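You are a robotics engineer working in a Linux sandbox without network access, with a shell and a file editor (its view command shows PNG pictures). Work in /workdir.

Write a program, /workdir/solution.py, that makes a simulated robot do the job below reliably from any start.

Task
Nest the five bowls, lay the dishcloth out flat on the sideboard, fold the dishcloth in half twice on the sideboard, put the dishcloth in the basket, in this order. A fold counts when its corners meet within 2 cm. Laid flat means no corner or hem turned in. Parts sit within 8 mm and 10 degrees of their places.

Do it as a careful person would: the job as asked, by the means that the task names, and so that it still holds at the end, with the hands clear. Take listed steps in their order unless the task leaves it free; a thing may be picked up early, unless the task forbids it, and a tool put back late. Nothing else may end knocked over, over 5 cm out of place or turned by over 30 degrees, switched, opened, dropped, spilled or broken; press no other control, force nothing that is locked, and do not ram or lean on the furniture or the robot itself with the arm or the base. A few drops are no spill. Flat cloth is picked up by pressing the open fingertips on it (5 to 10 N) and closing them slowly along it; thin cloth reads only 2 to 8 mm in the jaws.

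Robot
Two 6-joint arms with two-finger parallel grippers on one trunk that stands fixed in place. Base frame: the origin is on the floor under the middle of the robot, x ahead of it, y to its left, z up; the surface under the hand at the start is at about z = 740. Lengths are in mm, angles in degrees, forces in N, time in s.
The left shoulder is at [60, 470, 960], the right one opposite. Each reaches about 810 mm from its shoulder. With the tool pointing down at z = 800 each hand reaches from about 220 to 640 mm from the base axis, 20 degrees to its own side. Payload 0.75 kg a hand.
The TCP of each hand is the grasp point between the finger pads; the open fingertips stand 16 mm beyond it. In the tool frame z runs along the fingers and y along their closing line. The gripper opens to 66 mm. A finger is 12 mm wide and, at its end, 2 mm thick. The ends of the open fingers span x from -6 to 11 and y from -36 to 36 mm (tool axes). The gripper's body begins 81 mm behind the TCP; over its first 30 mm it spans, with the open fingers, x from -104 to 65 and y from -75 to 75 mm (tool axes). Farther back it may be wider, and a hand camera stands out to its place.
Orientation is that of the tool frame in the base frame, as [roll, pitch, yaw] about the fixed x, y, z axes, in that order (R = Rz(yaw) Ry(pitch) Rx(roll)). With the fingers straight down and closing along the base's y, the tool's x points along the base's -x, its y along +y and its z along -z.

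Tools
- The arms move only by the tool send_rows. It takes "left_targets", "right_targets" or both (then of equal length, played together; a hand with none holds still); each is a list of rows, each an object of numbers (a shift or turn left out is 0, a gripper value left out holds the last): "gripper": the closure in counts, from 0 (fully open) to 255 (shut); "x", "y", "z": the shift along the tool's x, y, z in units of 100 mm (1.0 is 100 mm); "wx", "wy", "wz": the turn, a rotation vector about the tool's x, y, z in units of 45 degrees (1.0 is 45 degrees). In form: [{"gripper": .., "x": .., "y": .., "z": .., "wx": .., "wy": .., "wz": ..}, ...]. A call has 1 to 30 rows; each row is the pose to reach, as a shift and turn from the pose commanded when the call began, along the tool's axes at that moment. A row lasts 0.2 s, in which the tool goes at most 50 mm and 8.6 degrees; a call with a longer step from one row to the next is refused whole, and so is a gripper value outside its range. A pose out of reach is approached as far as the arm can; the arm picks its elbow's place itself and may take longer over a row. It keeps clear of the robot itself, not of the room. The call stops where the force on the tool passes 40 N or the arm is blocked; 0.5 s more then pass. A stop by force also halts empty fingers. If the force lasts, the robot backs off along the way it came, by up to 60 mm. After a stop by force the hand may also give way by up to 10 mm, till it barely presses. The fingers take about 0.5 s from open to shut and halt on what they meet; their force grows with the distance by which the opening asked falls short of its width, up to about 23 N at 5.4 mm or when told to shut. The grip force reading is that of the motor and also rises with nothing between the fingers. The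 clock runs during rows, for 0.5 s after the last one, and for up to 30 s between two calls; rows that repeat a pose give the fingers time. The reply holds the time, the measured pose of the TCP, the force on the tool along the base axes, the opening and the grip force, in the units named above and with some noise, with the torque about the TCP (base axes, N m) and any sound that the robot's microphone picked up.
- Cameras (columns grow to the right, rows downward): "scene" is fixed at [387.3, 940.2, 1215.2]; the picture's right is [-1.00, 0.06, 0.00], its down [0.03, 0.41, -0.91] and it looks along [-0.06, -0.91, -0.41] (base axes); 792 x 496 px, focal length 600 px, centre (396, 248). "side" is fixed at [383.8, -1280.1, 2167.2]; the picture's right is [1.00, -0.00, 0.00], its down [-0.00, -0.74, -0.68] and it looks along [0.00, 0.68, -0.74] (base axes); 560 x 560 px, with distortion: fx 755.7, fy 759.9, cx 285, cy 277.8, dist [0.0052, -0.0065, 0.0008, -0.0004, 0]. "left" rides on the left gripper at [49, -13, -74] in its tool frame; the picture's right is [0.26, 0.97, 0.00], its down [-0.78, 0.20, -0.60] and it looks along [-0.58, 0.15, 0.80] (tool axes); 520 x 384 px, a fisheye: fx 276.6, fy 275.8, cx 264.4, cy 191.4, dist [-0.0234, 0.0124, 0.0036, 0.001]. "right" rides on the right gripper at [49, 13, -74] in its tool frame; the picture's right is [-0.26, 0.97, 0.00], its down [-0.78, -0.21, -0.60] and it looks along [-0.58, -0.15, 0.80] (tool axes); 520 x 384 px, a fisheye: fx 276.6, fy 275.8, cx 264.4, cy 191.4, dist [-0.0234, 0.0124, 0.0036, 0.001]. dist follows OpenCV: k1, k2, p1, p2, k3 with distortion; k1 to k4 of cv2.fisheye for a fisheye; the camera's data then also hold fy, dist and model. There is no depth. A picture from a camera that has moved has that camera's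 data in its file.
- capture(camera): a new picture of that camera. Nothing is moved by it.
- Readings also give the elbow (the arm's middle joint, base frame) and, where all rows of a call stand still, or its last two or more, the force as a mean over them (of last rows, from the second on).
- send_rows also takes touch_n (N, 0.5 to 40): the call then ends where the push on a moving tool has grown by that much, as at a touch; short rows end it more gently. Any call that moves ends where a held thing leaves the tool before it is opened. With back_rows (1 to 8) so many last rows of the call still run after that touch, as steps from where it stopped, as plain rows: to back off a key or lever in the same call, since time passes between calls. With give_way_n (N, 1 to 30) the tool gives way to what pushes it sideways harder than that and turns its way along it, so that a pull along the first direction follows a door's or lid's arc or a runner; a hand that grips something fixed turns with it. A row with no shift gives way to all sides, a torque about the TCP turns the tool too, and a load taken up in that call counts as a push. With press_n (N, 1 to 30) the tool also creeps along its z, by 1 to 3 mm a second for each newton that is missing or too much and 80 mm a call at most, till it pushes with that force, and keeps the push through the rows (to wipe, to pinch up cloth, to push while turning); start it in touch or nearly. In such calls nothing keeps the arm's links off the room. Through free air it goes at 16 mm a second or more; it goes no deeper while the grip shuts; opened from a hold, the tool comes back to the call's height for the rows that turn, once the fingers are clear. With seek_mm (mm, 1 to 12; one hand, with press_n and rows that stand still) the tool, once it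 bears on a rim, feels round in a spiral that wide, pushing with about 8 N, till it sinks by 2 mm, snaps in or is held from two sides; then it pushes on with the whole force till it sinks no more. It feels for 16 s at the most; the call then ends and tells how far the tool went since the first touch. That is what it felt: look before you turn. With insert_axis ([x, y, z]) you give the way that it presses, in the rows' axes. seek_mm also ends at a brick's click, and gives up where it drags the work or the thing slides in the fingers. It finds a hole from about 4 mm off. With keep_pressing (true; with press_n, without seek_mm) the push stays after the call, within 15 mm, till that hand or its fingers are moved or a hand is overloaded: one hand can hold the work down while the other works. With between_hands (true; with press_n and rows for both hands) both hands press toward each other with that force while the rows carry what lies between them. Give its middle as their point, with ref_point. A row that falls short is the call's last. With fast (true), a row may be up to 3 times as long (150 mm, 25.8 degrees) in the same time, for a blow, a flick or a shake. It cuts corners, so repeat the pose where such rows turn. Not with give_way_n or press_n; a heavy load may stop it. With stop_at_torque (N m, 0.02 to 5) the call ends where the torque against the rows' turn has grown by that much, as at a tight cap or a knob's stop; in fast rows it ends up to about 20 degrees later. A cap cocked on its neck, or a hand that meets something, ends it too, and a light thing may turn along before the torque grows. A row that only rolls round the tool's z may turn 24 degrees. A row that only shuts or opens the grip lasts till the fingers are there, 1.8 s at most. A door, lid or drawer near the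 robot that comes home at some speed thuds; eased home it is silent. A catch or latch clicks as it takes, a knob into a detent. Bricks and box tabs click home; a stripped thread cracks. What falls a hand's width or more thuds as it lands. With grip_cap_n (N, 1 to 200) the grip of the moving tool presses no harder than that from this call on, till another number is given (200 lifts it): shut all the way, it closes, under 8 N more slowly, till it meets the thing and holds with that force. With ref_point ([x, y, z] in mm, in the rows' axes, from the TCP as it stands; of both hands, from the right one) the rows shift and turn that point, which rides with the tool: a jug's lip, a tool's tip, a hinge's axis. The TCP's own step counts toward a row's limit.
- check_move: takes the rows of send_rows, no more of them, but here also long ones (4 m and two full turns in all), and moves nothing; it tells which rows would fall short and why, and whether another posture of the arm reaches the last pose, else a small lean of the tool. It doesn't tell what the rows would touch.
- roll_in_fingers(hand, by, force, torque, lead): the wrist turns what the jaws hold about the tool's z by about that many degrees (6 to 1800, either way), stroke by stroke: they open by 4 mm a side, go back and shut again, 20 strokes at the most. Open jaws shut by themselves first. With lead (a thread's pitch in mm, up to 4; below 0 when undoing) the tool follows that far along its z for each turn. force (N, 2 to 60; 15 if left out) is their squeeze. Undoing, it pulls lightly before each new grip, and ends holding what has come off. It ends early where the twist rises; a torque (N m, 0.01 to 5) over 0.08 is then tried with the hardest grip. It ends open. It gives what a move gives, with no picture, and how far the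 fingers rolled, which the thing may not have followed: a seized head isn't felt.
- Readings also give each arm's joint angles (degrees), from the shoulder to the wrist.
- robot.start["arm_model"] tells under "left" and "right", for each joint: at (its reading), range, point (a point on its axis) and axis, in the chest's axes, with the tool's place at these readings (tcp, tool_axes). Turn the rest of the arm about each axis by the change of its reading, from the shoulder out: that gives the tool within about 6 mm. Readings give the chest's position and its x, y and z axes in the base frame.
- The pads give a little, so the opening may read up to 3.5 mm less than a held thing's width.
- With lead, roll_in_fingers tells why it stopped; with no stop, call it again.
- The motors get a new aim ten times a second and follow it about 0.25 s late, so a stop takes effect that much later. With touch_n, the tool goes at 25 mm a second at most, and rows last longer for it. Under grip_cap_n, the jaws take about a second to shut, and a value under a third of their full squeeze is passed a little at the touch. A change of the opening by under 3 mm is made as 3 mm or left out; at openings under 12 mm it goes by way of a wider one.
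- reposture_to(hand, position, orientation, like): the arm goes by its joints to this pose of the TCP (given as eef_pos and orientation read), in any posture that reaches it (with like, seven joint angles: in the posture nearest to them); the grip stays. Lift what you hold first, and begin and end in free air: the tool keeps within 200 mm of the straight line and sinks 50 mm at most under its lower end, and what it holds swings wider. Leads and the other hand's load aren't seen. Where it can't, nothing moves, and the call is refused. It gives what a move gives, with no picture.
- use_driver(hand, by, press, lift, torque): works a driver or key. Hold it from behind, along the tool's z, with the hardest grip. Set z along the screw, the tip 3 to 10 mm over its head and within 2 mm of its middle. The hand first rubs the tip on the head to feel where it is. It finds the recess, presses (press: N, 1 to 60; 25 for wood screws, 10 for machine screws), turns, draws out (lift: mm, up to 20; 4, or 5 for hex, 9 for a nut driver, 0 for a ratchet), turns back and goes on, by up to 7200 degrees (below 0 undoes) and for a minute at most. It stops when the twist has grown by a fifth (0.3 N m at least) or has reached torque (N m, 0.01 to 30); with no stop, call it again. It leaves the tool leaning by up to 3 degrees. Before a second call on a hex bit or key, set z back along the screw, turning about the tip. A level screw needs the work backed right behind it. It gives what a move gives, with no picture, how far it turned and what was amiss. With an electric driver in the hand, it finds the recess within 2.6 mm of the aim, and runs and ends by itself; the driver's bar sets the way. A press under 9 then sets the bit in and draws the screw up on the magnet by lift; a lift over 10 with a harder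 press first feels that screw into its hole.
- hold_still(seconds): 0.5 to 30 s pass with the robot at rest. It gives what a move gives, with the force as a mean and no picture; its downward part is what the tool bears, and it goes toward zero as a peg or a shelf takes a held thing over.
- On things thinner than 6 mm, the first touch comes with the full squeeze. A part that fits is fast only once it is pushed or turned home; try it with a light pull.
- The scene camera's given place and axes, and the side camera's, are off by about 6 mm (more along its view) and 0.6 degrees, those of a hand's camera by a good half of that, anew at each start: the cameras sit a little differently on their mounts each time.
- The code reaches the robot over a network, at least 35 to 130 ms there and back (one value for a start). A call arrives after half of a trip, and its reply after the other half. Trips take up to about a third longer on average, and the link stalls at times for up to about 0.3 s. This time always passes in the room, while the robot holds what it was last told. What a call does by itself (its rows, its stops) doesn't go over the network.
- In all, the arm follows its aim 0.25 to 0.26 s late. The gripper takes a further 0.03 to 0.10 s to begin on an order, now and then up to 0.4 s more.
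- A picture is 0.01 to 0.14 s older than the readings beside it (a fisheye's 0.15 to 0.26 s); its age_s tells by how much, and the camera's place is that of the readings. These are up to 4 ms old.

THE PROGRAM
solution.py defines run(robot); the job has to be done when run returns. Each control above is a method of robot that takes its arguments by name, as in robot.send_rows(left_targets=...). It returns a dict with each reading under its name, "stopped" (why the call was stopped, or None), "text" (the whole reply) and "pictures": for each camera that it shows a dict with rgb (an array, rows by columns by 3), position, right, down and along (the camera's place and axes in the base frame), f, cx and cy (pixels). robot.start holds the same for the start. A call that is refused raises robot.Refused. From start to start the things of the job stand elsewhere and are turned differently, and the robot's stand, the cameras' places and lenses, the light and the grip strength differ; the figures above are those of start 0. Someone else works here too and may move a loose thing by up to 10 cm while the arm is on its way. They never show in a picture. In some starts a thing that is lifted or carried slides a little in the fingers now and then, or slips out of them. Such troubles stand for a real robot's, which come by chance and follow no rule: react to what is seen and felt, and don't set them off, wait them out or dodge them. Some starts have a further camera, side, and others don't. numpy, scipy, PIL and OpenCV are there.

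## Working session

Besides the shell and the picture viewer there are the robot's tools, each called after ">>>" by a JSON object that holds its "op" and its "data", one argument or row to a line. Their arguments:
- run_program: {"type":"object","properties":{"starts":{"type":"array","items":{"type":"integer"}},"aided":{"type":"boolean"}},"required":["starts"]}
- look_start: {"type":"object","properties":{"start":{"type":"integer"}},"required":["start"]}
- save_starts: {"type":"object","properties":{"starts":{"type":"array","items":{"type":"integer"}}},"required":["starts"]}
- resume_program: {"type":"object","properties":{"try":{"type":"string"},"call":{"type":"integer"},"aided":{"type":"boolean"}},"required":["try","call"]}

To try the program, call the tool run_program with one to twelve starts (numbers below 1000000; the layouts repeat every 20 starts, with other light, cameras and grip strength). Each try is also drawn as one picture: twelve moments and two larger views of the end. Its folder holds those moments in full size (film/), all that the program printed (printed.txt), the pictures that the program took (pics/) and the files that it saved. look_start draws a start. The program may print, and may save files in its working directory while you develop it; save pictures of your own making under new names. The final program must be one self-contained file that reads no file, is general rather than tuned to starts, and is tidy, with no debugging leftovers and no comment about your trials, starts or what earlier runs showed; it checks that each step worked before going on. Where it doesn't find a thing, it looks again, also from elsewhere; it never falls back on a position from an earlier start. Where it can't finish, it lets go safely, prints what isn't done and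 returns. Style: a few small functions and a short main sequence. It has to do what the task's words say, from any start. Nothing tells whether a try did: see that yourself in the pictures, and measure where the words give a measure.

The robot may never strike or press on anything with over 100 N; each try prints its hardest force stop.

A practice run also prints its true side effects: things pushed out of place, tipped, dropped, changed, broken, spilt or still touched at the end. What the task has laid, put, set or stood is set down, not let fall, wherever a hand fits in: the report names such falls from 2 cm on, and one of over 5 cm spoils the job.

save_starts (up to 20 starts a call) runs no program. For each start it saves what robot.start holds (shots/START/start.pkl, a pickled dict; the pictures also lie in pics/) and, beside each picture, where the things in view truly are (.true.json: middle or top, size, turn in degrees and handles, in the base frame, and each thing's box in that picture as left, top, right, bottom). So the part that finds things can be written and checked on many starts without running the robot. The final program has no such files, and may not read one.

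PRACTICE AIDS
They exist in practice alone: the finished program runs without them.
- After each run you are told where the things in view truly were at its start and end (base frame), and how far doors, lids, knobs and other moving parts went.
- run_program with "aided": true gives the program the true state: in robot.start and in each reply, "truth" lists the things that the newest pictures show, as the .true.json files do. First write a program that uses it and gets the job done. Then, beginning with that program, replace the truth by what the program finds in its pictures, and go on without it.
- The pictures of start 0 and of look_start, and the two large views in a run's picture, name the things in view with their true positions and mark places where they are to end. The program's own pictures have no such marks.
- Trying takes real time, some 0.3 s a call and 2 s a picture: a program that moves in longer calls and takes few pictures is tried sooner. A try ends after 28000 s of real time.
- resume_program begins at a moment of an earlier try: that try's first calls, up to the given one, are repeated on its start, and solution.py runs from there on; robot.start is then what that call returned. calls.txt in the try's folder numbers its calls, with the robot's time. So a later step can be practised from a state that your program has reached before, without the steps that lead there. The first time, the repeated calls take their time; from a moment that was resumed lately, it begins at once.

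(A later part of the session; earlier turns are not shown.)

```bash
cd /workdir && cat src/1_core.py src/2_view.py
```

```text
"""Nest five bowls, spread a dishcloth, fold it in half twice and lay it in the basket.

Lengths are in mm and angles in degrees, in the robot's base frame. The arms' readings are
off by several degrees, so they are first calibrated against what the hand cameras see.
"""
import cv2
import numpy as np
from scipy.spatial.transform import Rotation

TOP = 740.0                                   # height of the sideboard's top
UP = np.array([0.0, 0.0, 1.0])
OPEN = 66.0                                   # widest opening of the fingers
TIP = np.array([3.5, 0.0, 16.0])              # middle of the fingertips, tool frame
HAND = np.array([(x, side * y, z) for side in (-1, 1) for x, y, z in [   # the hand's outermost points
    (-106, 24, -92), (-106, 24, -140), (-37, 75, -65), (37, 75, -65), (-37, 75, -105), (37, 75, -105),
    (67, 28, -70), (-32, 55, -45), (32, 55, -45), (-40, 40, -210), (40, 40, -210)]], float)


class Unfinished(Exception):
    """A step of the job could not be done."""


# ---------------------------------------------------------------- geometry

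def unit(v):
    return v / np.maximum(np.linalg.norm(v, axis=-1, keepdims=True), 1e-9)


def turn(vector):
    return Rotation.from_rotvec(vector, degrees=True).as_matrix()


def turn_vector(matrix):
    return Rotation.from_matrix(matrix).as_rotvec(degrees=True)


def level(heading):
    return np.array([np.cos(np.radians(heading)), np.sin(np.radians(heading)), 0.0])


def at(xy, height=0.0):
    """The point so high over the sideboard."""
    return np.array([xy[0], xy[1], TOP + height])


def pointing(yaw=0.0, lean=0.0, heading=0.0):
    """Tool axes: fingers down, turned by yaw, their tips then swung by lean toward heading."""
    return turn(lean * level(heading - 90)) @ turn(yaw * UP) @ np.diag([-1.0, 1.0, -1.0])


def fit(misses, expected, spread, scales, start=None):
    """Parameters that make the misses (pixels) small, outliers aside, and stay near the expected.

    One Gauss-Newton step is made for each scale, the size of miss that still counts in full."""
    x = np.array(expected if start is None else start, float)
    stiffness = (3.0 / np.asarray(spread, float)) ** 2
    for scale in scales:
        here = misses(x)
        slopes = np.array([misses(x + step) - here for step in np.eye(len(x)) * 0.02]) / 0.02
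        weighted = slopes / (1 + (here / scale) ** 2)
        x -= np.linalg.solve(weighted @ slopes.T + np.diag(stiffness),
                             weighted @ here + stiffness * (x - expected))
    return x


# ---------------------------------------------------------------- arms

class Arm:
    """One arm. Poses are (fingertip point, tool axes), corrected by the calibration."""
    JOINTS = [0, 1, 3, 4, 5, 6]
    FRICTION = np.array([0.12, 0.95, 0.35, 0.12, 0.17, 0.12])     # each joint's dead band

    def __init__(self, name, start):
        model = start["arm_model"][name]
        chest, axes = np.array(start["chest position"]), np.array(start["chest axes"])
        self.name, self.side = name, 1 if name == "left" else -1
        self.zero, self.range = (np.array(model[key])[self.JOINTS] for key in ("at", "range"))
        self.points = chest + np.array(model["point"])[self.JOINTS] @ axes
        self.axes = unit(np.array(model["axis"])[self.JOINTS] @ axes)
        self.tool = (chest + model["tcp"] @ axes,
                     Rotation.from_matrix((model["tool_axes"] @ axes).T).as_matrix())
        self.offset = np.zeros(6)             # true joint angles less their readings
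        self.sag = np.zeros(6)                # what the command needs beyond the aim
        self.read(start)
        self.rebase()
        tcp, axes, _ = self.chain(self.joints)
        picture = start["pictures"][name]
        lens = np.array([picture[key] for key in ("right", "down", "along")]).T
        self.mount = ((picture["position"] - tcp) @ axes,
                      Rotation.from_matrix(axes.T @ lens).as_matrix())

    def chain(self, joints):
        """TCP, tool axes and Jacobian at these joint angles."""
        spin, shift, points, axes = np.eye(3), np.zeros(3), [], []
        turns = turn(self.axes * (joints - self.zero)[:, None])
        for step, point, axis in zip(turns, self.points, self.axes):
            points.append(spin @ point + shift)
            axes.append(spin @ axis)
            shift, spin = shift + spin @ (point - step @ point), spin @ step
        tcp, axes = spin @ self.tool[0] + shift, np.array(axes)
        jacobian = np.vstack([np.radians(np.cross(axes, tcp - points)).T, 3 * axes.T])
        return tcp, spin @ self.tool[1], jacobian

    def solve(self, tcp, axes, joints):
        """Joint angles near the given ones for a pose of the TCP, or None."""
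        for _ in range(30):
            here, now, jacobian = self.chain(joints)
            miss = np.r_[tcp - here, 3 * turn_vector(axes @ now.T)]
            if np.linalg.norm(miss) < 0.03:
                return joints
            step = np.linalg.solve(jacobian.T @ jacobian + 0.01 * np.eye(6), jacobian.T @ miss)
            joints = joints + step / max(1.0, abs(step).max() / 25)
        return None

    def joints_for(self, pose, near):
        """Readings at which the fingertips truly have this pose, or None."""
        joints = self.solve(pose[0] - pose[1] @ TIP, pose[1], near + self.offset)
        return None if joints is None else joints - self.offset

    def pose_at(self, joints):
        tcp, axes, _ = self.chain(joints + self.offset)
        return tcp + axes @ TIP, axes

    def ease(self, pose):
        """Degrees to spare in a pose before a joint limit, a stretched elbow or a straight wrist."""
        reach = pose[0] - self.points[0]
        bearing = -self.side * np.degrees(np.arctan2(reach[1], reach[0]))
        yaw = np.degrees(np.arctan2(-pose[1][0, 1], pose[1][1, 1]))
        joints = self.joints_for(pose, np.array([bearing, 30, 80, 0, 65, bearing + self.side * yaw]))
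        if joints is None:
            return -90.0
        limits = np.r_[joints - self.range[:, 0], self.range[:, 1] - joints].min()
        return min(limits - 3, joints[2] - 28, joints[4] - 12)

    def read(self, reply):
        axes = Rotation.from_euler("xyz", reply[self.name + "_orientation"], degrees=True)
        joints = np.array(reply[self.name + "_joint angles"])[self.JOINTS]
        exact = self.solve(np.array(reply[self.name + "_eef_pos"]), axes.as_matrix(), joints)
        self.joints = joints if exact is None else exact
        self.width = reply[self.name + "_width"]
        self.force = np.array(reply[self.name + "_force"])

    def rebase(self):
        """Take the present readings as the command, as the robot does after a stop."""
        self.aim, self.command, self.lead = self.joints, self.joints, np.zeros(6)

    @property
    def pose(self):
        return self.pose_at(self.joints)

    @property
    def goal(self):
        return self.pose_at(self.aim)

    def commands_along(self, poses):
        """Joint commands that lead through the poses, with the friction's slack taken up."""
        aim, lead, commands = self.aim, self.lead, []
        for pose in poses:
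            joints = self.joints_for(pose, aim)
            if joints is None:
                raise Unfinished(f"the {self.name} hand cannot reach {pose[0].round()}")
            aim, lead = joints, np.clip(lead + 5 * (joints - aim), -self.FRICTION, self.FRICTION)
            commands.append(aim + lead + self.sag)
        return commands, aim, lead

    def row(self, base, command):
        """The row that takes the arm from one joint command to another."""
        (tcp0, axes0, _), (tcp, axes, _) = self.chain(base), self.chain(command)
        return np.r_[(tcp - tcp0) @ axes0 / 100, turn_vector(axes0.T @ axes) / 45]


def between(start, end, share):
    return (start[0] + share * (end[0] - start[0]),
            turn(share * turn_vector(end[1] @ start[1].T)) @ start[1])


def shifted(pose, shift):
    return pose[0] + shift, pose[1]


class Body:
    """Both arms, the link to the robot and what is known of the sideboard."""

    def __init__(self, robot):
        self.robot = robot
        self.left, self.right = Arm("left", robot.start), Arm("right", robot.start)
        self.arms = (self.left, self.right)
        self.front = self.wall = None         # x of the top's front and back edges

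    def send(self, commands, grip=None, **options):
        """Play joint commands {arm: [...]}, with openings per row; False if the robot stopped."""
        trail = {arm: [arm.command] for arm in commands}
        widths = []
        for index in range(len(next(iter(commands.values())))):
            steps = [arm.row(trail[arm][-1], commands[arm][index]) for arm in commands]
            parts = int(max(max(np.linalg.norm(s[:3]) / 0.46, np.linalg.norm(s[3:]) / 0.18)
                            for s in steps)) + 1
            for arm in commands:
                trail[arm] += list(np.linspace(trail[arm][-1], commands[arm][index], parts + 1)[1:])
            widths += [None if grip is None else grip[index]] * parts
        for first in range(0, len(widths), 30):
            targets = {}
            for arm in commands:
                rows = []
                for command, width in zip(trail[arm][first + 1:first + 31], widths[first:]):
                    row = arm.row(trail[arm][first], command).tolist()
                    rows.append(dict(zip(("x", "y", "z", "wx", "wy", "wz"), row)))
                    if width is not None:
                        rows[-1]["gripper"] = float(255 * (1 - width / OPEN))
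                targets[arm.name + "_targets"] = rows
                arm.command = command
            reply = self.robot.send_rows(**targets, **options)
            for arm in self.arms:
                arm.read(reply)
            if reply["stopped"] or "out of reach" in reply["text"]:
                for arm in commands:
                    arm.rebase()
                return False
        return True

    def move(self, routes, speed=180.0, width=None, rest=1):
        """Take arms through their poses {arm: [...]} in step; False if the robot stopped."""
        trails = {arm: [arm.goal] for arm in routes}
        for index in range(len(next(iter(routes.values())))):
            legs = [(trails[arm][-1], routes[arm][index]) for arm in routes]
            rows = int(max(max(np.linalg.norm(b[0] - a[0]) / (0.2 * speed),
                               np.linalg.norm(turn_vector(b[1] @ a[1].T)) / 7) for a, b in legs)) + 1
            for arm, (start, end) in zip(routes, legs):
                trails[arm] += [between(start, end, k / rows) for k in range(1, rows + 1)]
        plans = {arm: arm.commands_along(trails[arm][1:] + trails[arm][-1:] * rest) for arm in routes}
        commands = {arm: plan[0] for arm, plan in plans.items()}
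        for arm, plan in plans.items():
            arm.aim, arm.lead = plan[1:]
        count = len(next(iter(commands.values())))
        return self.send(commands, None if width is None else [width] * count)

    def go(self, routes, tolerance=None, **how):
        """Move through free air and, with a tolerance, correct until the readings are within it."""
        if not self.move(routes, **how):
            raise Unfinished("an arm met something on its way")
        for _ in range(5 if tolerance else 0):
            off = [arm for arm in routes if np.linalg.norm(arm.pose[0] - arm.goal[0]) > tolerance]
            if not off:
                break
            for arm in off:
                miss = arm.aim - arm.joints
                arm.lead = np.where(abs(miss) > 0.1, np.sign(miss) * arm.FRICTION, arm.lead)
                arm.sag = np.clip(arm.sag + miss * (abs(miss) > 0.1), -2, 2)
            self.send({arm: [arm.aim + arm.lead + arm.sag] * 2 for arm in off})

    def fingers(self, arms, width, rows=1):
        """Bring the fingers to an opening, over so many rows."""
        widths = np.linspace(max(arm.width for arm in arms), width, rows + 1)[1:]
        return self.send({arm: [arm.command] * rows for arm in arms}, list(widths))

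    def room(self, pose):
        """How far the hand stays from the wall and from the robot's stand."""
        depth = pose[0][0] + (HAND - TIP) @ pose[1][0]
        return min(self.wall - depth.max(), depth.min() - self.front + 50)

    def park_pose(self, arm):
        return at((340, 400 * arm.side), 210), pointing()

    def begin(self, arm):
        """Go to the rest pose by an absolute move, so that the command is known from here on."""
        tip, axes = self.park_pose(arm)
        angles = Rotation.from_matrix(axes).as_euler("xyz", degrees=True)
        reply = self.robot.reposture_to(hand=arm.name, position=(tip - axes @ TIP).tolist(),
                                        orientation=angles.tolist())
        arm.read(reply)
        arm.rebase()
        arm.aim = arm.command = arm.joints_for((tip, axes), arm.joints)

    def look(self, arm):
        picture = self.robot.capture(camera=arm.name)["pictures"][arm.name]
        return View(picture, arm)


# ---------------------------------------------------------------- pictures

FINGER_CORNER = np.array([9.0, 33.0, 15.0])   # an open finger's corner nearest to the camera
FINGER_HULL = np.array([[10, -1, 16], [-2, -1, 16], [10, 3, 16], [23, 18, -40], [30, 22, -50],
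                        [30, -1, -50], [-17, -1, -55], [-12, 0, -80], [10, 30, -75]], float)


class View:
    """A hand camera's picture, with the arm's state when it was taken."""

    def __init__(self, picture, arm):
        self.arm, self.joints, self.width = arm, arm.joints, arm.width
        self.rgb = cv2.GaussianBlur(picture["rgb"].astype(np.float32), (0, 0), 0.7)
        hue, self.saturation, self.value = cv2.split(cv2.cvtColor(self.rgb, cv2.COLOR_RGB2HSV))
        self.hue = np.where(hue > 300, hue - 360, hue)
        self.focal = np.array([picture["f"], picture["fy"]])
        self.centre = np.array([picture["cx"], picture["cy"]])
        self.bend = np.r_[np.array(picture["dist"])[::-1], 1.0]
        self.place()

    def place(self):
        """Work out the camera's pose from the arm's present calibration."""
        tcp, axes, _ = self.arm.chain(self.joints + self.arm.offset)
        self.tool = tcp, axes
        self.eye, self.axes = tcp + axes @ self.arm.mount[0], axes @ self.arm.mount[1]

    def pixels(self, points):
        local = (points - self.eye) @ self.axes
        angle = np.arctan2(np.linalg.norm(local[..., :2], axis=-1), local[..., 2])[..., None]
        return unit(local[..., :2]) * angle * np.polyval(self.bend, angle ** 2) * self.focal + self.centre

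    def sights(self, pixels):
        """Directions of the pixels in the camera's own axes."""
        plane = (pixels - self.centre) / self.focal
        angle = bent = np.linalg.norm(plane, axis=-1, keepdims=True)
        for _ in range(4):
            angle = bent / np.polyval(self.bend, angle ** 2)
        return np.concatenate([unit(plane) * np.sin(angle), np.cos(angle)], axis=-1)

    def on_level(self, pixels, height=0.0):
        rays = self.sights(pixels) @ self.axes.T
        return self.eye + rays * (TOP + height - self.eye[2]) / np.minimum(rays[..., 2:], -1e-3)

    def tool_pixels(self, points):
        return self.pixels(self.tool[0] + points @ self.tool[1].T)

    def hidden(self):
        """Mask of the picture's border and of what the fingers cover."""
        mask = np.ones(self.value.shape, np.uint8)
        mask[2:-2, 2:-2] = self.value[2:-2, 2:-2] < 12
        share = np.linspace(0, 1, 12)[:, None, None, None]
        for side in (-1, 1):
            hull = (FINGER_HULL + [0, self.width / 2, 0]) * [1, side, 1]
            lines = (hull[:, None] * share + hull * (1 - share)).reshape(-1, 3)
            cv2.fillConvexPoly(mask, cv2.convexHull(self.tool_pixels(lines).astype(np.int32)), 1)
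        return grow(mask, 3)

    def coloured(self, low, high, least, most=1.0):
        """Mask of a range of hue and saturation."""
        return ((self.hue >= low) & (self.hue <= high) & (self.saturation >= least)
                & (self.saturation <= most) & (self.value > 20))

    def outline(self, contour, barred):
        """Sub-pixel sights along a contour, off the barred mask, weighted by the edge's sharpness."""
        along = np.roll(contour, -4, 0) - np.roll(contour, 4, 0)
        keep = ~barred[contour[:, 1], contour[:, 0]] & (np.arange(len(contour)) % 3 == 0)
        points, across = contour[keep], unit(along[keep, ::-1] * [-1.0, 1.0])
        if len(points) < 8:
            return np.zeros((0, 3)), np.zeros(0)
        steps = np.arange(-3, 3.1, 0.25)
        profile = sample(self.rgb, points[:, None] + across[:, None] * steps[:, None])
        slope = np.linalg.norm(profile[:, 4:] - profile[:, :-4], axis=2)
        peak = np.maximum(slope - 0.85 * slope.max(1, keepdims=True), 0) + 1e-9
        shift = peak @ steps[2:-2] / peak.sum(1)
        return self.sights(points + across * shift[:, None]), np.clip(slope.max(1) / 15, 0.1, 1)


def sample(image, pixels):
    pixels = pixels.astype(np.float32)
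    return cv2.remap(image, pixels[..., 0], pixels[..., 1], cv2.INTER_LINEAR)


def disc(radius):
    return cv2.getStructuringElement(cv2.MORPH_ELLIPSE, (2 * radius + 1,) * 2)


def grow(mask, radius):
    return cv2.dilate(mask.astype(np.uint8), disc(radius)) > 0


def shrink(mask, radius):
    return cv2.erode(mask.astype(np.uint8), disc(radius)) > 0


def contours(mask, least_area):
    """Outer contours of a mask, the largest first."""
    found, _ = cv2.findContours(mask.astype(np.uint8), cv2.RETR_EXTERNAL, cv2.CHAIN_APPROX_NONE)
    found = sorted(found, key=cv2.contourArea, reverse=True)
    return [contour[:, 0] for contour in found if cv2.contourArea(contour) >= least_area]


# ---------------------------------------------------------------- seeing the bowls

class Bowl:
    """A bowl of the set: a cone's frustum of known size and colour, and where its foot is."""

    def __init__(self, name, rim, height, foot, colour):
        self.name, self.rim, self.height, self.colour = name, rim, height, colour
        self.flare = (rim - foot) / height
        self.place = None

    def blob(self, view, within):
        """Contour of the largest patch of its colour near its place (anywhere, if that is unknown)."""
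        mask = shrink(grow(view.coloured(*self.colour), 1), 1)
        best, best_size = None, 0.0
        for contour in contours(mask, 120):
            middle = view.on_level(contour.mean(0), 0.7 * self.height)
            if self.place is not None and np.linalg.norm((middle - self.place)[:2]) > within:
                continue
            filled = cv2.fillPoly(np.zeros(mask.shape, np.uint8), [contour], 1)
            size = (cv2.distanceTransform(filled, cv2.DIST_L2, 3).max()
                    * np.linalg.norm(middle - view.eye) / view.focal[0])
            if best_size < size < 1.6 * self.rim and size > (0.25 if within < 99 else 0.62) * self.rim:
                best, best_size = contour, size
        return best

    def barred(self, view, bowls):
        """Mask of where the fingers or a bowl that stands elsewhere may cut its outline."""
        mask = view.hidden()
        for other in bowls:
            if other is not self and np.linalg.norm((other.place - self.place)[:2]) > 25:
                mask |= grow(shrink(view.coloured(*other.colour), 2), 4)
        return mask

    def sightings(self, view, bowls, within):
        """Sights along its outline, and their weights."""
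        contour = self.blob(view, within)
        if contour is None:
            return np.zeros((0, 3)), np.zeros(0)
        return view.outline(contour, self.barred(view, bowls))

    def misses(self, view, sights, foot, axes=np.eye(3)):
        """By how many pixels the sights pass outside its silhouette, with its foot there."""
        eye, rays = (view.eye - foot) @ axes, sights @ view.axes.T @ axes
        drift = rays[:, :2] / np.minimum(rays[:, 2:], -0.02)
        start, pace = eye[:2] - drift * eye[2], np.linalg.norm(drift, axis=1) + 1e-9
        along = (start * drift).sum(1) / pace
        aside = np.sqrt(np.maximum((start ** 2).sum(1) - along ** 2, 0))
        ratio = np.minimum(self.flare / pace, 0.9999)
        height = np.clip((aside * ratio / np.sqrt(1 - ratio ** 2) - along) / pace, 0, self.height)
        point = start + drift * height[:, None]
        gap = np.linalg.norm(point, axis=1) - self.rim + self.flare * (self.height - height)
        distance = np.hypot(np.linalg.norm(point - eye[:2], axis=1), eye[2] - height)
        return gap / np.hypot(1, (unit(point) * drift).sum(1)) / distance * view.focal[0]


def bowl_set():
    """The five bowls, the largest first."""
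    return [Bowl("blue", 55.7, 50.3, 46.2, (196, 240, 0.30)),
            Bowl("green", 47.7, 46.4, 37.8, (76, 160, 0.30)),
            Bowl("yellow", 40.2, 42.5, 30.8, (34, 64, 0.68)),
            Bowl("orange", 32.2, 38.6, 22.9, (14, 31, 0.72)),
            Bowl("red", 24.4, 34.8, 14.8, (-14, 12, 0.63))]


# ---------------------------------------------------------------- calibration

SURVEY = {  # fingertip place, yaw, lean and its heading: varied enough to tell the joints apart
    "right": [((380, -280, 960), 0, 0, 0), ((430, -90, 950), 90, 40, 90), ((380, 30, 975), 60, 25, 80),
              ((335, 20, 970), 20, 38, 80), ((370, 70, 895), 45, 35, 70), ((420, 90, 870), 90, 35, 70),
              ((370, -60, 885), 90, 0, 0), ((430, -30, 850), 0, 20, 0)],
    "left": [((365, 120, 900), -30, 22, -70), ((435, 150, 900), 60, 25, 90), ((405, 170, 925), 20, 22, 90),
             ((470, 260, 935), 0, -15, 0), ((435, 325, 875), -70, 20, -90), ((385, 255, 865), 0, 20, 0),
             ((400, 200, 865), -90, 0, 0), ((370, 250, 980), 0, 0, 0)]}
WOOD = (16, 44, 0.27, 0.68)


def finger_corners(views):
    """Pixels of the two open fingers' corners: the dark shapes that stay put in all the views."""
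    steady = np.percentile([view.value for view in views], 75, axis=0).astype(np.float32)
    corners = []
    for side in (-1, 1):
        corner = FINGER_CORNER * [1, side, 1]
        expected, beyond = views[0].tool_pixels(np.array([corner, corner + [1.2, -0.6 * side, 0.6]]))
        left, top = expected.astype(int) - 40
        window = cv2.resize(steady[top:top + 100, left:left + 80], None, fx=4, fy=4)
        split, _ = cv2.threshold(window.astype(np.uint8), 0, 1, cv2.THRESH_OTSU)
        split = (np.median(window[window <= split]) + np.percentile(window[window > split], 15)) / 2
        contour = contours(window < split, 0)[0]
        ahead = contour @ unit(beyond - expected)
        corners.append((contour[ahead > ahead.max() - 2].mean(0) - 1.5) / 4 + (left, top))
    return np.array(corners)


def board_sightings(view, bowls):
    """Sights along the outline of the bare wood."""
    barred = view.hidden()
    for bowl in bowls:
        barred |= grow(shrink(view.coloured(*bowl.colour), 1), 6)
    found = [view.outline(contour, barred)[0] for contour in contours(shrink(grow(
        view.coloured(*WOOD), 1), 1), 1500)]
    sights = np.vstack(found + [np.zeros((0, 3))])
    rays = sights @ view.axes.T
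    points = view.eye + rays * (TOP - view.eye[2]) / np.minimum(rays[:, 2:], -1e-3)
    near = (np.linalg.norm(points - view.eye, axis=1) < 550) & (abs(points[:, 1]) < 420)
    return sights[near], points[near, 0]


def commonest(values, low, high):
    marks = np.arange(low, high)
    return float(marks[np.argmax([(abs(values - mark) < 3).sum() for mark in marks])])


def adjust(body, bowls, views, nominal, corners, state, within, scales):
    """Fit joint offsets, camera mounts, the bowls' places and the top's edges to all the views."""
    def apply(x):
        for arm, part in zip(body.arms, (x[:12], x[12:24])):
            arm.offset = part[:6]
            arm.mount = (nominal[arm][0] + part[6:9], nominal[arm][1] @ turn(part[9:]))
        for bowl, xy in zip(bowls, x[24:34].reshape(5, 2)):
            bowl.place = at(xy)
        body.front, body.wall = x[34:]
        for view in views:
            view.place()

    def residuals(x):
        apply(x)
        parts = []
        for arm in body.arms:
            view = next(view for view in views if view.arm is arm)
            miss = view.tool_pixels(FINGER_CORNER * [[1, -1, 1], [1, 1, 1]]) - corners[arm]
            parts += [miss.ravel() / 2] * 60
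        parts += [bowl.misses(view, sights, bowl.place) * weight for view, bowl, sights, weight in rims]
        for view, edge, sights in edges:
            normal = unit(np.cross([0, 1, 0], at((x[34 + edge], 0)) - view.eye))
            parts.append(0.6 * view.focal[0] * sights @ view.axes.T @ normal)
        return np.concatenate(parts)

    apply(state)
    rims = [(view, bowl, *bowl.sightings(view, bowls, within)) for view in views for bowl in bowls]
    wood = [(view, *board_sightings(view, bowls)) for view in views]
    depths = np.concatenate([xs for _, _, xs in wood])
    state = np.r_[state[:34], commonest(depths, 200, 320), commonest(depths, 580, 700)]
    edges = [(view, edge, sights[abs(xs - state[34 + edge]) < within / 4])
             for view, sights, xs in wood for edge in (0, 1) if within < 60]
    spread = np.r_[np.tile([3, 2, 2, 6, 3, 5, 5, 5, 5, 0.35, 0.35, 0.35], 2), np.full(12, 40.0)]
    state = fit(residuals, np.r_[np.zeros(24), state[24:]], spread, scales, state)
    apply(state)
    return state


def calibrate(body, bowls, views):
    nominal = {arm: arm.mount for arm in body.arms}
    corners = {arm: finger_corners([view for view in views if view.arm is arm]) for arm in body.arms}
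    places = []
    for bowl in bowls:
        blobs = [(view, bowl.blob(view, np.inf)) for view in views]
        seen = [view.on_level(blob.mean(0), 0.7 * bowl.height) for view, blob in blobs if blob is not None]
        if len(seen) < 2:
            raise Unfinished(f"the {bowl.name} bowl was not found")
        places += list(np.median(seen, axis=0)[:2])
    state = np.r_[np.zeros(24), places, 0, 0]
    for within, scales in ((90, np.geomspace(30, 3, 8)), (50, (3, 2, 1.5, 1)), (30, [0.7] * 6)):
        state = adjust(body, bowls, views, nominal, corners, state, within, scales)


def survey(body):
    """Pictures of the sideboard from both hands in varied postures."""
    views = []
    for arm in (body.right, body.left):
        for place, *angles in SURVEY[arm.name]:
            body.go({arm: [(np.array(place, float), pointing(*angles))]}, rest=2, width=OPEN)
            arm.sag = arm.sag + 0.3 * (arm.aim - arm.joints)
            views.append(body.look(arm))
        if arm is body.right:
            body.go({arm: [body.park_pose(arm)]})
    return views
```

```bash
cd /workdir && cat src/3_bowls.py dev/hook.py dev/xp.py dev/m9.py dev/build.sh
```

```text
# ---------------------------------------------------------------- nesting the bowls

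BITE = 11.0                                   # how far the fingertips go down a bowl's wall
CARRY = 62.0                                  # height of a carried bowl's foot: over all the rims
NARROWING = np.geomspace(12, 0.8, 10)


def find_bowl(view, bowl, bowls, within=130):
    """Update the bowl's place from a view; False if it does not show there, standing upright."""
    sights, weights = bowl.sightings(view, bowls, within)
    if len(sights) < 18:
        return False
    height = bowl.place[2] - TOP
    middle = view.on_level(bowl.blob(view, within).mean(0), height + 0.7 * bowl.height)
    best, best_count = None, 0
    for start in (bowl.place, middle):
        xy = fit(lambda xy: bowl.misses(view, sights, at(xy, height)) * weights,
                 start[:2], (60, 60), NARROWING)
        count = (abs(bowl.misses(view, sights, at(xy, height))) < 2.5).sum()
        if count > best_count:
            best, best_count = xy, count
    span = bowl.rim / np.linalg.norm(middle - view.eye) * view.focal[0]
    if best_count < max(0.45 * len(sights), 0.4 * span):
        return False
    bowl.place = at(best, height)
    return True


def overlook(body, arm, point, distance=230):
    """A view of a point from as nearly straight above as the arm allows."""
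    sight = np.array([-0.33, 0.08 * arm.side, 0.94])
    bearing = np.degrees(np.arctan2(*(point - arm.points[0])[1::-1]))
    for lean, heading in ((-16, 0), (-8, 0), (0, 0), (10, bearing), (20, bearing), (30, bearing)):
        axes = pointing(0, lean, heading)
        pose = point - axes @ (distance * sight + arm.mount[0] - TIP), axes
        if arm.ease(pose) > 8 and body.room(pose) > 15:
            break
    travel(body, arm, pose, rest=2, width=OPEN)
    return body.look(arm)


def travel(body, arm, pose, clearance=75.0, **how):
    """Go to a pose by a way on which the fingertips keep a height over the sideboard."""
    ends = [(at(p, max(p[2] - TOP, clearance)), axes) for p, axes in (arm.goal, pose)]
    route = [end for end, own in zip(ends, (arm.goal, pose)) if end[0][2] > own[0][2] + 1]
    body.go({arm: route + [pose]}, **how)


def search_bowl(body, arm, bowl, bowls):
    """Look for a bowl from over its last place, then from over other parts of the sideboard."""
    for point in (bowl.place, at((400, 330)), at((520, 300)), at((480, 150)), at((360, 150))):
        view = overlook(body, arm, point + 25 * UP, 270)
        for other in bowls:
            if other is not bowl and other.place[2] == TOP:
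                find_bowl(view, other, bowls)
        if find_bowl(view, bowl, bowls, 250):
            return
    raise Unfinished(f"the {bowl.name} bowl was not found standing upright")


def rim_grip(bowl, foot, bearing, flip, lean):
    """Pose of the fingers astride the bowl's wall, on the side that the bearing names."""
    out = level(bearing)
    down, across = -unit(UP + bowl.flare * out), flip * unit(out - bowl.flare * UP)
    axes = np.column_stack([np.cross(across, down), across, down]) @ turn([0, lean, 0])
    return foot + UP * (bowl.height - BITE) + out * (bowl.rim - 1.3 - bowl.flare * BITE), axes


def plan_grip(body, arm, bowl, host, standing):
    """Choose (bearing, flip, lean) to take a bowl and the bearing at which to set it in its host."""
    def cost(foot, bearing, flip, lean):
        pose = rim_grip(bowl, foot, bearing, flip, lean)
        facing = np.degrees(np.arccos(np.clip(-unit(pose[1][:2, 0])[0], -1, 1)))
        if body.room(pose) < 8 or facing > 125:
            return np.inf
        ease = min(arm.ease(pose), arm.ease(shifted(pose, CARRY * UP)))
        return (np.inf if ease < 0 else max(0, 25 - ease) + max(0, 30 - body.room(pose))
                + 0.2 * abs(lean) + 0.02 * facing)

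    def crowding(bearing):
        finger = bowl.place + level(bearing) * (bowl.rim + 12)
        gap = min(np.linalg.norm((other.place - finger)[:2]) - other.rim for other in standing)
        return 3 * max(0, 22 - gap)

    plans = []
    for flip in (-1, 1):
        for lean in (0, -12, 12, -24, 24):
            picks = {b: cost(bowl.place, b, flip, lean) + crowding(b) for b in range(0, 360, 15)}
            puts = {b: cost(host.place, b, flip, lean) for b in range(0, 360, 15)}
            for pick in picks:
                for put in puts:
                    swing = abs((put - pick + 180) % 360 - 180)
                    if swing <= 90:
                        plans.append((picks[pick] + puts[put] + 0.05 * swing, pick, flip, lean, put))
    if not np.isfinite(min(plans)[0]):
        raise Unfinished(f"the {bowl.name} bowl is out of reach")
    return min(plans)[1:]


def held_pose(view, bowl, bowls, grip):
    """Foot and axes of a held bowl as seen from the fingertips, or None if it is not in them."""
    tip, axes = view.tool[0] + view.tool[1] @ TIP, view.tool[1]
    gripped = rim_grip(bowl, np.zeros(3), *grip)

    def hanging(x):
        spin = turn(x[3:]) @ gripped[1].T
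        return x[:3] - spin @ gripped[0], spin

    def misses(x):
        foot, spin = hanging(x)
        return bowl.misses(view, sights, tip + axes @ foot, axes @ spin)

    contour = contours(shrink(grow(view.coloured(*bowl.colour), 1), 1), 1500)
    if not contour:
        return None
    sights, weights = view.outline(np.vstack(contour[:2]), bowl.barred(view, bowls))
    if len(sights) < 15:
        return None
    x = fit(lambda x: misses(x) * weights, np.zeros(6), (1, 0.4, 2, 1.5, 6, 1.5), 2 * NARROWING)
    trace("held", bowl.name, x.round(1), len(sights), (abs(misses(x)) < 3).mean().round(2))
    if (abs(misses(x)) < 3).mean() < 0.35 or x[2] > BITE + 4:
        return None
    return hanging(x)


def pick_bowl(body, arm, bowl, bowls, host):
    """Take a bowl by its rim and lift it; the grip and the bearing planned for setting it down."""
    standing = [other for other in bowls if other is not bowl]
    for _ in range(5):
        planned = bowl.place
        *grip, put = plan_grip(body, arm, bowl, host, standing)
        lift = UP * (68 + BITE - bowl.height)
        travel(body, arm, shifted(rim_grip(bowl, planned, *grip), lift), width=OPEN, tolerance=2.5, rest=2)
        if not find_bowl(body.look(arm), bowl, bowls):
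            search_bowl(body, arm, bowl, bowls)
        elif np.linalg.norm(bowl.place - planned) < 12:
            break
    else:
        raise Unfinished(f"the {bowl.name} bowl could not be lined up")
    trace("pick", bowl.name, bowl.place.round(1), (bowl.place - planned).round(1), grip, put)
    pose = rim_grip(bowl, bowl.place, *grip)
    body.fingers([arm], 22)
    body.go({arm: [shifted(pose, 22 * unit(UP + bowl.flare * level(grip[0]))), pose]}, speed=70, tolerance=1.2)
    trace("at", (arm.pose[0] - pose[0]).round(1), arm.force)
    body.fingers([arm], 0, rows=4)
    body.go({arm: [shifted(pose, CARRY * UP)]}, speed=90, rest=2)
    return grip, put


def nest_one(body, arm, bowl, bowls, host):
    """Carry a bowl over its host and lower it in; False if it left the fingers on the way."""
    grip, put = pick_bowl(body, arm, bowl, bowls, host)
    base = bowls[0]
    seat = base.height - bowl.height
    if held_pose(body.look(arm), bowl, bowls, grip) is None:
        return False
    body.go({arm: [rim_grip(bowl, at(host.place, CARRY), put, *grip[1:])]}, speed=130, tolerance=2, rest=2)
    view = body.look(arm)
    held = held_pose(view, bowl, bowls, grip)
    if held is None:
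        return False
    before = base.place
    if find_bowl(view, base, bowls):
        trace("base", (base.place - before).round(1))
        base.place = before
    tilt = np.cross(arm.goal[1] @ held[1][:, 2], UP)
    axes = turn(unit(tilt) * np.degrees(np.arcsin(np.linalg.norm(tilt)))) @ arm.goal[1]

    def pose(height):
        return at((host.place + base.place) / 2, height) - axes @ held[0], axes

    body.go({arm: [pose(CARRY), pose(seat + 22)]}, speed=80, tolerance=1.2)
    body.go({arm: [pose(seat + 5)]}, speed=40)
    trace("put", (arm.pose[0] - arm.goal[0]).round(1), arm.force, arm.width)
    body.go({arm: [shifted(arm.goal, -2 * level(put))]}, width=8, rest=3)
    body.go({arm: [shifted(arm.goal, 25 * unit(UP + bowl.flare * level(put)))]}, speed=60, rest=0)
    bowl.place = at(host.place, seat)
    return True


def nest_bowls(body, bowls):
    arm = body.left
    for host, bowl in zip(bowls, bowls[1:]):
        for _ in range(4):
            if nest_one(body, arm, bowl, bowls, host):
                view = overlook(body, arm, at(host.place, 50), 190)
                for each in bowls[:bowls.index(bowl) + 1]:
                    trace("nested", each.name, find_bowl(view, each, bowls), each.place.round(1))
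                break
            body.fingers([arm], OPEN)
            search_bowl(body, arm, bowl, bowls)
        else:
            raise Unfinished(f"the {bowl.name} bowl could not be nested")



def slide_nest(body, bowls, y):
    """Push the nest along the sideboard to y, cradled between the open fingertips."""
    arm, base = body.left, bowls[0]

    def cradle(foot_y, height):
        return at((base.place[0], foot_y - 44), height), pointing(90, 24, 90)

    travel(body, arm, cradle(base.place[1] - 22, 75), width=OPEN)
    body.go({arm: [cradle(base.place[1] - 16, 18)]}, speed=70, tolerance=2)
    body.look(arm)
    body.go({arm: [cradle(y, 18)]}, speed=40, rest=2)
    trace(arm.force, (arm.pose[0] - arm.goal[0]).round(1))
    body.look(arm)
    body.go({arm: [cradle(y - 20, 22), cradle(y - 25, 80)]}, speed=70)
    for bowl in bowls:
        bowl.place = np.array([base.place[0], y, bowl.place[2]])
# ---- development hook
import pickle, os, sys, traceback, time
_LOG=[]; _T=[0.0]; _B=[0]; _TR=open('trace.txt','w') if os.path.exists('solution.py') and os.path.exists('printed.txt') else sys.stdout
np.set_printoptions(linewidth=200,suppress=True)
def trace(*a): print('%.0f #%d'%(_T[0],len(_LOG)+_B[0]),*a,file=_TR,flush=True)
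class Tap:
    def __init__(s,robot): s.robot=robot; s.start=robot.start; s.Refused=robot.Refused; s.truth=None
    def __getattr__(s,n):
        def f(**k):
            r=getattr(s.robot,n)(**k)
            _T[0]=r.get('t',_T[0]); s.truth=r.get('truth',s.truth)
            _LOG.append((n,{a:b for a,b in k.items() if 'targets' not in a},{a:b for a,b in r.items() if a!='pictures'}))
            if r.get('stopped') or n!='capture':
                extra=[l for l in r['text'].split('\n') if not l.startswith(('t:','left_','right_','chest')) and 'joints allow' not in l]
                if extra: trace('!!',n,' | '.join(extra)[:300])
            return r
        return f
_VIEWS=[]
_look=Body.look
def _look2(self,arm):
    v=_look(self,arm); _VIEWS.append((len(_LOG),arm.name,v.joints,v.width,v.eye,v.axes,v.tool)); return v
Body.look=_look2
def checkpoint(body,name,*things):
    rb=body.robot; body.robot=None
    st=dict(call=len(_LOG)+_B[0],arms=[dict(a.__dict__) for a in body.arms],front=body.front,wall=body.wall,things=[[dict(t.__dict__) for t in x] if isinstance(x,list) and hasattr(x[0],'__dict__') else x for x in things])
    body.robot=rb; pickle.dump(st,open(name+'.pkl','wb')); trace('checkpoint',name)
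def restore(robot,path):
    st=pickle.load(open(path,'rb')); body=Body.__new__(Body); body.robot=robot
    body.arms=tuple(Arm.__new__(Arm) for _ in range(2)); body.left,body.right=body.arms
    for a,d in zip(body.arms,st['arms']): a.__dict__.update(d)
    body.front,body.wall=st['front'],st['wall']; _B[0]=st['call']
    bowls=bowl_set()
    for b,d in zip(bowls,st['things'][0]): b.place=d['place']
    return body,bowls,st['things'][1:]
def run(robot):
    try: main(Tap(robot))
    except Exception:
        trace(traceback.format_exc()[-900:]); print(traceback.format_exc()[-300:])
    pickle.dump((_LOG,_VIEWS),open('log.pkl','wb')); pickle.dump(_CMD,open('cmd.pkl','wb'))
def cloth_truth(body,cam='left'):
    rb=body.robot
    for t in rb.truth or []:
        if t['name']=='dishcloth': return t
def tc(body,label=''):
    t=cloth_truth(body)
    trace('CLOTH',label,None if t is None else (np.array(t['own_corners']).astype(int).tolist(),t['top_z'],t['lies_open']))
    return None if t is None else np.array(t['own_corners'])
def st(body,l='',arms=None):
    trace(l,*[(a.name[0],a.pose[0].round(1).tolist(),(a.pose[0]-a.goal[0]).round(1).tolist(),a.force.tolist(),a.width) for a in (arms or body.arms)])
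_CMD=[]
_send=Body.send
def _send2(self,commands,grip=None,**o):
    r=_send(self,commands,grip,**o)
    rep=_LOG[-1][2]
    for a in commands: _CMD.append((len(_LOG)+_B[0],a.name,a.command,a.aim,a.joints,a.force,np.array(rep[a.name+'_moment']),a.chain(a.joints)[2]))
    return r
Body.send=_send2
def hold(point,yaw,lean,roll=0):
    return point+UP*6.5*abs(np.sin(np.radians(lean))),pointing(yaw,lean,yaw)@turn([roll,0,0])
def route(*ws): return {a:[w[a] for w in ws] for a in ws[0]}
def bearing(v): return np.degrees(np.arctan2(v[1],v[0]))
def xtouch(body,P,force=7,top=3.0):
    arms=list(P); depth={a:top for a in arms}
    for k in range(8):
        body.go({a:[shifted(P[a],depth[a]*UP)] for a in arms},speed=30,rest=2)
        soft=[a for a in arms if a.force[2]<force]
        if not soft: break
        for a in soft: depth[a]-=3
    st(body,'touch',arms); return {a:a.pose[0][2]-P[a][0][2] for a in arms}
def xclose(body,arms,width):
    ws=list(np.arange(width-9,13,-8.5))+[0] if width>31 else [width*.7,width*.45,0]; body.send({a:[a.command]*len(ws) for a in arms},ws)
def xpinch(body,P,width=30,look=False,top=3.0):
    arms=list(P)
    for a in arms: travel(body,a,shifted(P[a],70*UP),width=width)
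    body.go({a:[shifted(P[a],20*UP)] for a in arms},speed=80,tolerance=1.2)
    dz=xtouch(body,P,8,top)
    if look: [body.look(a) for a in arms]
    xclose(body,arms,width); st(body,'shut',arms)
    if look: [body.look(a) for a in arms]
    tc(body,'shut')
    return dz
def xview(body,c=(400,-20),d=400):
    L,R=body.arms
    travel(body,L,body.park_pose(L))
    overlook(body,R,at(c),d); return tc(body,'view')
def xflat(body):
    L,R=arms=body.arms
    body.look(L); T=tc(body)
    if T is None: T=xview(body)
    C={L:at(T[3]),R:at(T[2])}
    P={a:hold(C[a]-level(45*a.side)*12,-45*a.side,22) for a in arms}
    xpinch(body,P)
    Y=5
    def both(x,h,w=161,yaw=-45,lean=20): return {a:hold(at((x,Y+a.side*w),h),yaw*a.side,lean) for a in arms}
    body.go({a:[shifted(P[a],40*UP)] for a in arms},speed=60)
    body.go(route(both(450,290,150),both(300,280)),speed=110,rest=6); tc(body,'hang')
    body.go(route(both(305,255),both(415,140),both(520,28),both(545,12)),speed=80); st(body,'laid'); tc(body,'laid')
    body.fingers(arms,22)
    body.go(route(both(545,40)),speed=60); T=tc(body,'released'); body.fingers(arms,0)
    P=both(549,0,165,lean=15)
    body.go({a:[shifted(P[a],20*UP)] for a in arms},speed=60); xtouch(body,P,6)
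    body.go({a:[shifted(P[a],60*UP)] for a in arms},speed=60); tc(body,'pressed')
    xview(body,(420,0),430)




def looks(body): return [body.look(a) for a in body.arms]
def scene(body): body.robot.capture(camera='scene')
def true_grips(body,B,length):
    L,R=body.arms; b={L:B[0],R:B[1]}; ey=unit(B[0]-B[1]); out={}
    for a in body.arms:
        d=a.pose[0]-b[a]; u=-a.side*(d@ey); out[a]=np.array([u,length-np.linalg.norm(d-(d@ey)*ey)])
    trace('GRIPS',[g.round(1) for g in out.values()]); return out
def xhover(body,P,width=34):
    arms=list(P)
    for a in arms: travel(body,a,shifted(P[a],70*UP),width=width)
    body.go({a:[shifted(P[a],22*UP)] for a in arms},speed=80,tolerance=1.2)
    body.go({a:[P[a]] for a in arms},speed=40,tolerance=1.0); st(body,'hover'); looks(body)
    xclose(body,arms,width); st(body,'shut',arms); tc(body,'shut')
def zlay1(body,bottom,Y=80):
    L,R=arms=body.arms
    G={a:np.array([22.,20.]) for a in arms}; F=[Y,0]
    def both(x,h,slope=90,slack=2,yaw=-45,lean=22):
        n=np.array([np.cos(np.radians(slope)),0,-np.sin(np.radians(slope))]); spin=turn(F[1]*UP)
        return {a:hold(at((460,F[0]),h)+spin@(np.array([x-460,a.side*(180-G[a][0]-slack),0])+(G[a][1]-20)*n),F[1]+yaw*a.side,lean) for a in arms}
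    body.go({a:[shifted(a.goal,50*UP)] for a in arms},speed=60,rest=2); looks(body)
    x0=(L.goal[0][0]+R.goal[0][0])/2
    body.go(route(both(max(x0,320),280,slack=8,yaw=-70),both(500,280,slack=8,lean=30)),speed=110,rest=8); G.update(true_grips(body,tc(body,'hang')[bottom],280)); looks(body)
    body.go(route(both(500,280,lean=30),both(495,252,lean=30),both(430,225,75),both(290,135,60),both(315,125,90)),speed=70); T=tc(body,'apex')[bottom]; looks(body)
    m=(T[0]+T[1])/2; F[1]=bearing(T[0]-T[1])-90; F[0]=m[1]-(m[0]-460)*np.tan(np.radians(F[1])); x=m[0]-23
    body.go(route(both(x-75,108,120),both(x-35,75,145),both(x-10,40,165),both(x,18,180)),speed=60); st(body,'laid'); tc(body,'laid')
    body.fingers(arms,22)
    body.go(route(both(x,60,180)),speed=60); body.fingers(arms,OPEN); T=tc(body,'released'); looks(body); scene(body)
    return T
def xpinch1(body,a,P,width,film=False,force=8):
    travel(body,a,shifted(P,70*UP),width=width)
    body.go({a:[shifted(P,20*UP)]},speed=80,tolerance=1.2)
    xtouch(body,{a:P},force); trace('M',(np.array(_LOG[-1][2][a.name+'_moment'])@a.pose[1]).round(2))
    if film:
        body.look(a)
        for w in (width*.75,width*.52,width*.3,0):
            body.send({a:[a.command]},[w]); body.look(a)
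    else: xclose(body,[a],width)
    st(body,'shut',[a]); tc(body,'shut')
def main(robot):
    body,bowls,_=restore(robot,'/workdir/runs/020_start18/moved.pkl')
    L,R=arms=body.arms
    travel(body,R,(at((350,-200),150),pointing(70)))
    travel(body,L,(at((350,200),150),pointing(0)))
    body.look(R)
    for a,i in ((L,0),(R,1)):
        T=tc(body); P=hold(at(T[i])-level(135*a.side)*15,-135*a.side,6)
        xpinch1(body,a,P,36,True)
        body.go({a:[shifted(P,20*UP),shifted(P,np.array([8,-35*a.side,25]))]},speed=50); body.look(a)
    T=zlay1(body,[3,2]); checkpoint(body,'rough',bowls)
    P={a:hold(at(T[i],6)+level(45*a.side)*2,-45*a.side,22) for a,i in ((L,0),(R,1))}
    xhover(body,P)
    T=zlay1(body,[3,2]); xview(body,(400,60),380); checkpoint(body,'fold1',bowls)
#!/bin/sh
cd /workdir; cat src/[1-8]_*.py dev/hook.py dev/xp.py dev/$1 > solution.py; python3 -m py_compile solution.py; date
```

```bash
cd /workdir && cat runs/017_start18/trace.txt | cut -c1-260; ls runs/017_start18 runs/017_start18/pics; python3 -c "
import pickle
L,V=pickle.load(open('runs/017_start18/log.pkl','rb'))
for n,k,r in L[::-1]:
    if 'truth' in r:
        for t in r['truth']:
            if t['name']=='dishcloth': print(t); raise SystemExit
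"; grep CLOTH runs/012_start18/trace.txt | cut -c1-200
```

```text
0 #161 CLOTH  ([[291, 198, 741], [289, -161, 741], [562, -166, 747], [566, 183, 741]], 749.0, 1.0)
270 #169 touch ('l', [561.7, 172.7, 745.2], [4.2, -1.8, 8.7], [-9.8, 3.7, 8.0], 30.1) ('r', [556.9, -153.0, 746.3], [3.4, 4.5, 9.9], [-6.7, -5.2, 9.1], 30.0)
276 #172 shut ('l', [563.6, 171.6, 745.3], [6.1, -3.0, 8.8], [-3.7, 1.7, 7.5], 2.5) ('r', [558.0, -150.5, 746.2], [4.5, 7.1, 9.7], [-1.1, 0.2, 9.0], 2.0)
276 #174 CLOTH shut ([[309, 196, 741], [310, -162, 741], [550, -161, 754], [565, 169, 741]], 757.0, 1.0)
279 #177 CLOTH lift ([[309, 199, 741], [311, -159, 741], [542, -166, 796], [559, 173, 784]], 799.0, 0.96)
284 #178 CLOTH hang ([[493, 211, 776], [495, -146, 752], [512, -161, 1028], [523, 159, 1018]], 1029.0, 0.19)
284 #178 GRIPS [array([32.1, 29.2]), array([14.1, 12.6])]
286 #181 CLOTH hang ([[505, 191, 767], [498, -167, 761], [513, -168, 1037], [523, 148, 1010]], 1038.0, 0.19)
286 #181 GRIPS [array([35., 31.]), array([15.1, 12.8])]
289 #184 CLOTH touch ([[499, 190, 741], [496, -170, 741], [440, -169, 983], [455, 148, 955]], 984.0, 0.28)
293 #185 CLOTH apex ([[480, 189, 741], [484, -169, 741], [327, -168, 887], [337, 149, 855]], 888.0, 0.63)
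296 #188 CLOTH down ([[480, 189, 741], [484, -169, 741], [425, -163, 833], [417, 153, 809]], 835.0, 0.53)
298 #191 laid ('l', [448.8, 155.5, 761.5], [0.6, -0.0, 1.3], [-5.6, 4.2, 2.3], 2.4) ('r', [466.7, -152.7, 762.0], [-1.5, 1.3, 1.8], [-4.0, -2.7, 3.1], 2.0)
298 #191 CLOTH laid ([[480, 189, 741], [484, -169, 741], [460, -163, 771], [450, 154, 757]], 772.0, 0.52)
300 #194 CLOTH open ([[480, 189, 741], [484, -169, 741], [476, -160, 764], [461, 170, 743]], 764.0, 0.52)
301 #195 CLOTH released ([[480, 189, 741], [484, -169, 741], [485, -165, 756], [461, 170, 743]], 759.0, 0.52)
312 #205 touch ('l', [470.8, 173.8, 744.9], [4.7, -2.1, 8.7], [-4.6, 3.2, 8.8], 0.0) ('r', [468.9, -155.6, 746.7], [-0.9, 0.6, 4.4], [-5.0, -2.1, 6.5], 0.0)
314 #206 CLOTH pressed ([[481, 189, 741], [484, -169, 741], [487, -165, 750], [461, 170, 743]], 759.0, 0.52)
321 #212 CLOTH view ([[481, 189, 741], [484, -169, 741], [487, -165, 750], [461, 170, 743]], 759.0, 0.52)
321 #212 checkpoint fold1
runs/017_start18:
calls.txt
cmd.pkl
film
film.png
fold1.pkl
log.pkl
pics
printed.txt
solution.py
trace.txt

runs/017_start18/pics:
195_right.json
195_right.png
196_right.json
196_right.png
206_left.json
206_left.png
207_right.json
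207_right.png
209_left.json
209_left.png
210_right.json
210_right.png
212_left.json
212_left.png
213_right.json
213_right.png
215_left.json
215_left.png
216_right.json
216_right.png
219_left.json
219_left.png
220_right.json
220_right.png
223_left.json
223_left.png
224_right.json
224_right.png
226_left.json
226_left.png
227_right.json
227_right.png
229_left.json
229_left.png
230_right.json
230_right.png
235_left.json
235_left.png
236_right.json
236_right.png
246_left.json
246_left.png
247_right.json
247_right.png
251_right.json
251_right.png
{'name': 'dishcloth', 'centre': [414.0, 3.0, 743.0], 'corners': [[344.0, 180.0, 741.0], [356.0, -180.0, 759.0], [487.0, -165.0, 750.0], [481.0, 189.0, 741.0]], 'top_z': 759.0, 'own_corners': [[481.0, 189.0, 741.0], [484.0, -169.0, 741.0], [487.0, -165.0, 750.0], [461.0, 170.0, 743.0]], 'lies_open': 0.52}
0 #128 CLOTH  ([[337, 77, 741], [332, -116, 741], [520, -131, 751], [513, 61, 741]], 788.0, 0.4)
221 #143 CLOTH shut ([[336, 78, 741], [335, -121, 741], [518, -122, 752], [510, 43, 741]], 790.0, 0.44)
229 #145 CLOTH hang ([[270, 197, 772], [282, -157, 762], [298, -161, 1035], [300, 165, 1027]], 1042.0, 0.16)
234 #146 CLOTH laid ([[291, 198, 741], [289, -161, 741], [545, -160, 763], [546, 163, 756]], 771.0, 1.0)
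237 #148 CLOTH released ([[291, 198, 741], [289, -161, 741], [559, -165, 753], [558, 179, 741]], 753.0, 1.0)
249 #157 CLOTH pressed ([[291, 198, 741], [289, -161, 741], [562, -166, 747], [566, 183, 741]], 749.0, 1.0)
256 #160 CLOTH view ([[291, 198, 741], [289, -161, 741], [562, -166, 747], [566, 183, 741]], 749.0, 1.0)
256 #160 CLOTH  ([[291, 198, 741], [289, -161, 741], [562, -166, 747], [566, 183, 741]], 749.0, 1.0)
292 #173 CLOTH shut ([[305, 195, 741], [310, -164, 741], [551, -159, 754], [563, 167, 741]], 757.0, 1.0)
292 #173 CLOTH  ([[305, 195, 741], [310, -164, 741], [551, -159, 754], [563, 167, 741]], 757.0, 1.0)
294 #174 CLOTH up ([[304, 195, 741], [310, -164, 741], [539, -166, 772], [550, 172, 761]], 775.0, 0.95)
295 #175 CLOTH rise ([[294, 198, 741], [320, -158, 741], [517, -154, 831], [519, 179, 823]], 835.0, 0.83)
297 #176 CLOTH apex ([[287, 211, 741], [337, -144, 741], [466, -142, 891], [446, 191, 880]], 892.0, 0.58)
300 #179 CLOTH near ([[275, 217, 741], [345, -134, 741], [391, -127, 810], [344, 201, 795]], 810.0, 0.53)
312 #188 CLOTH down ([[267, 219, 742], [342, -132, 741], [367, -122, 756], [295, 205, 742]], 761.0, 0.5)
314 #190 CLOTH open ([[268, 218, 742], [342, -132, 741], [349, -119, 771], [299, 201, 753]], 771.0, 0.51)
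316 #193 CLOTH ironed ([[268, 218, 742], [342, -132, 741], [332, -132, 745], [279, 212, 752]], 761.0, 0.51)
330 #200 CLOTH view ([[268, 218, 743], [342, -132, 741], [332, -132, 747], [286, 208, 755]], 761.0, 0.51)
```

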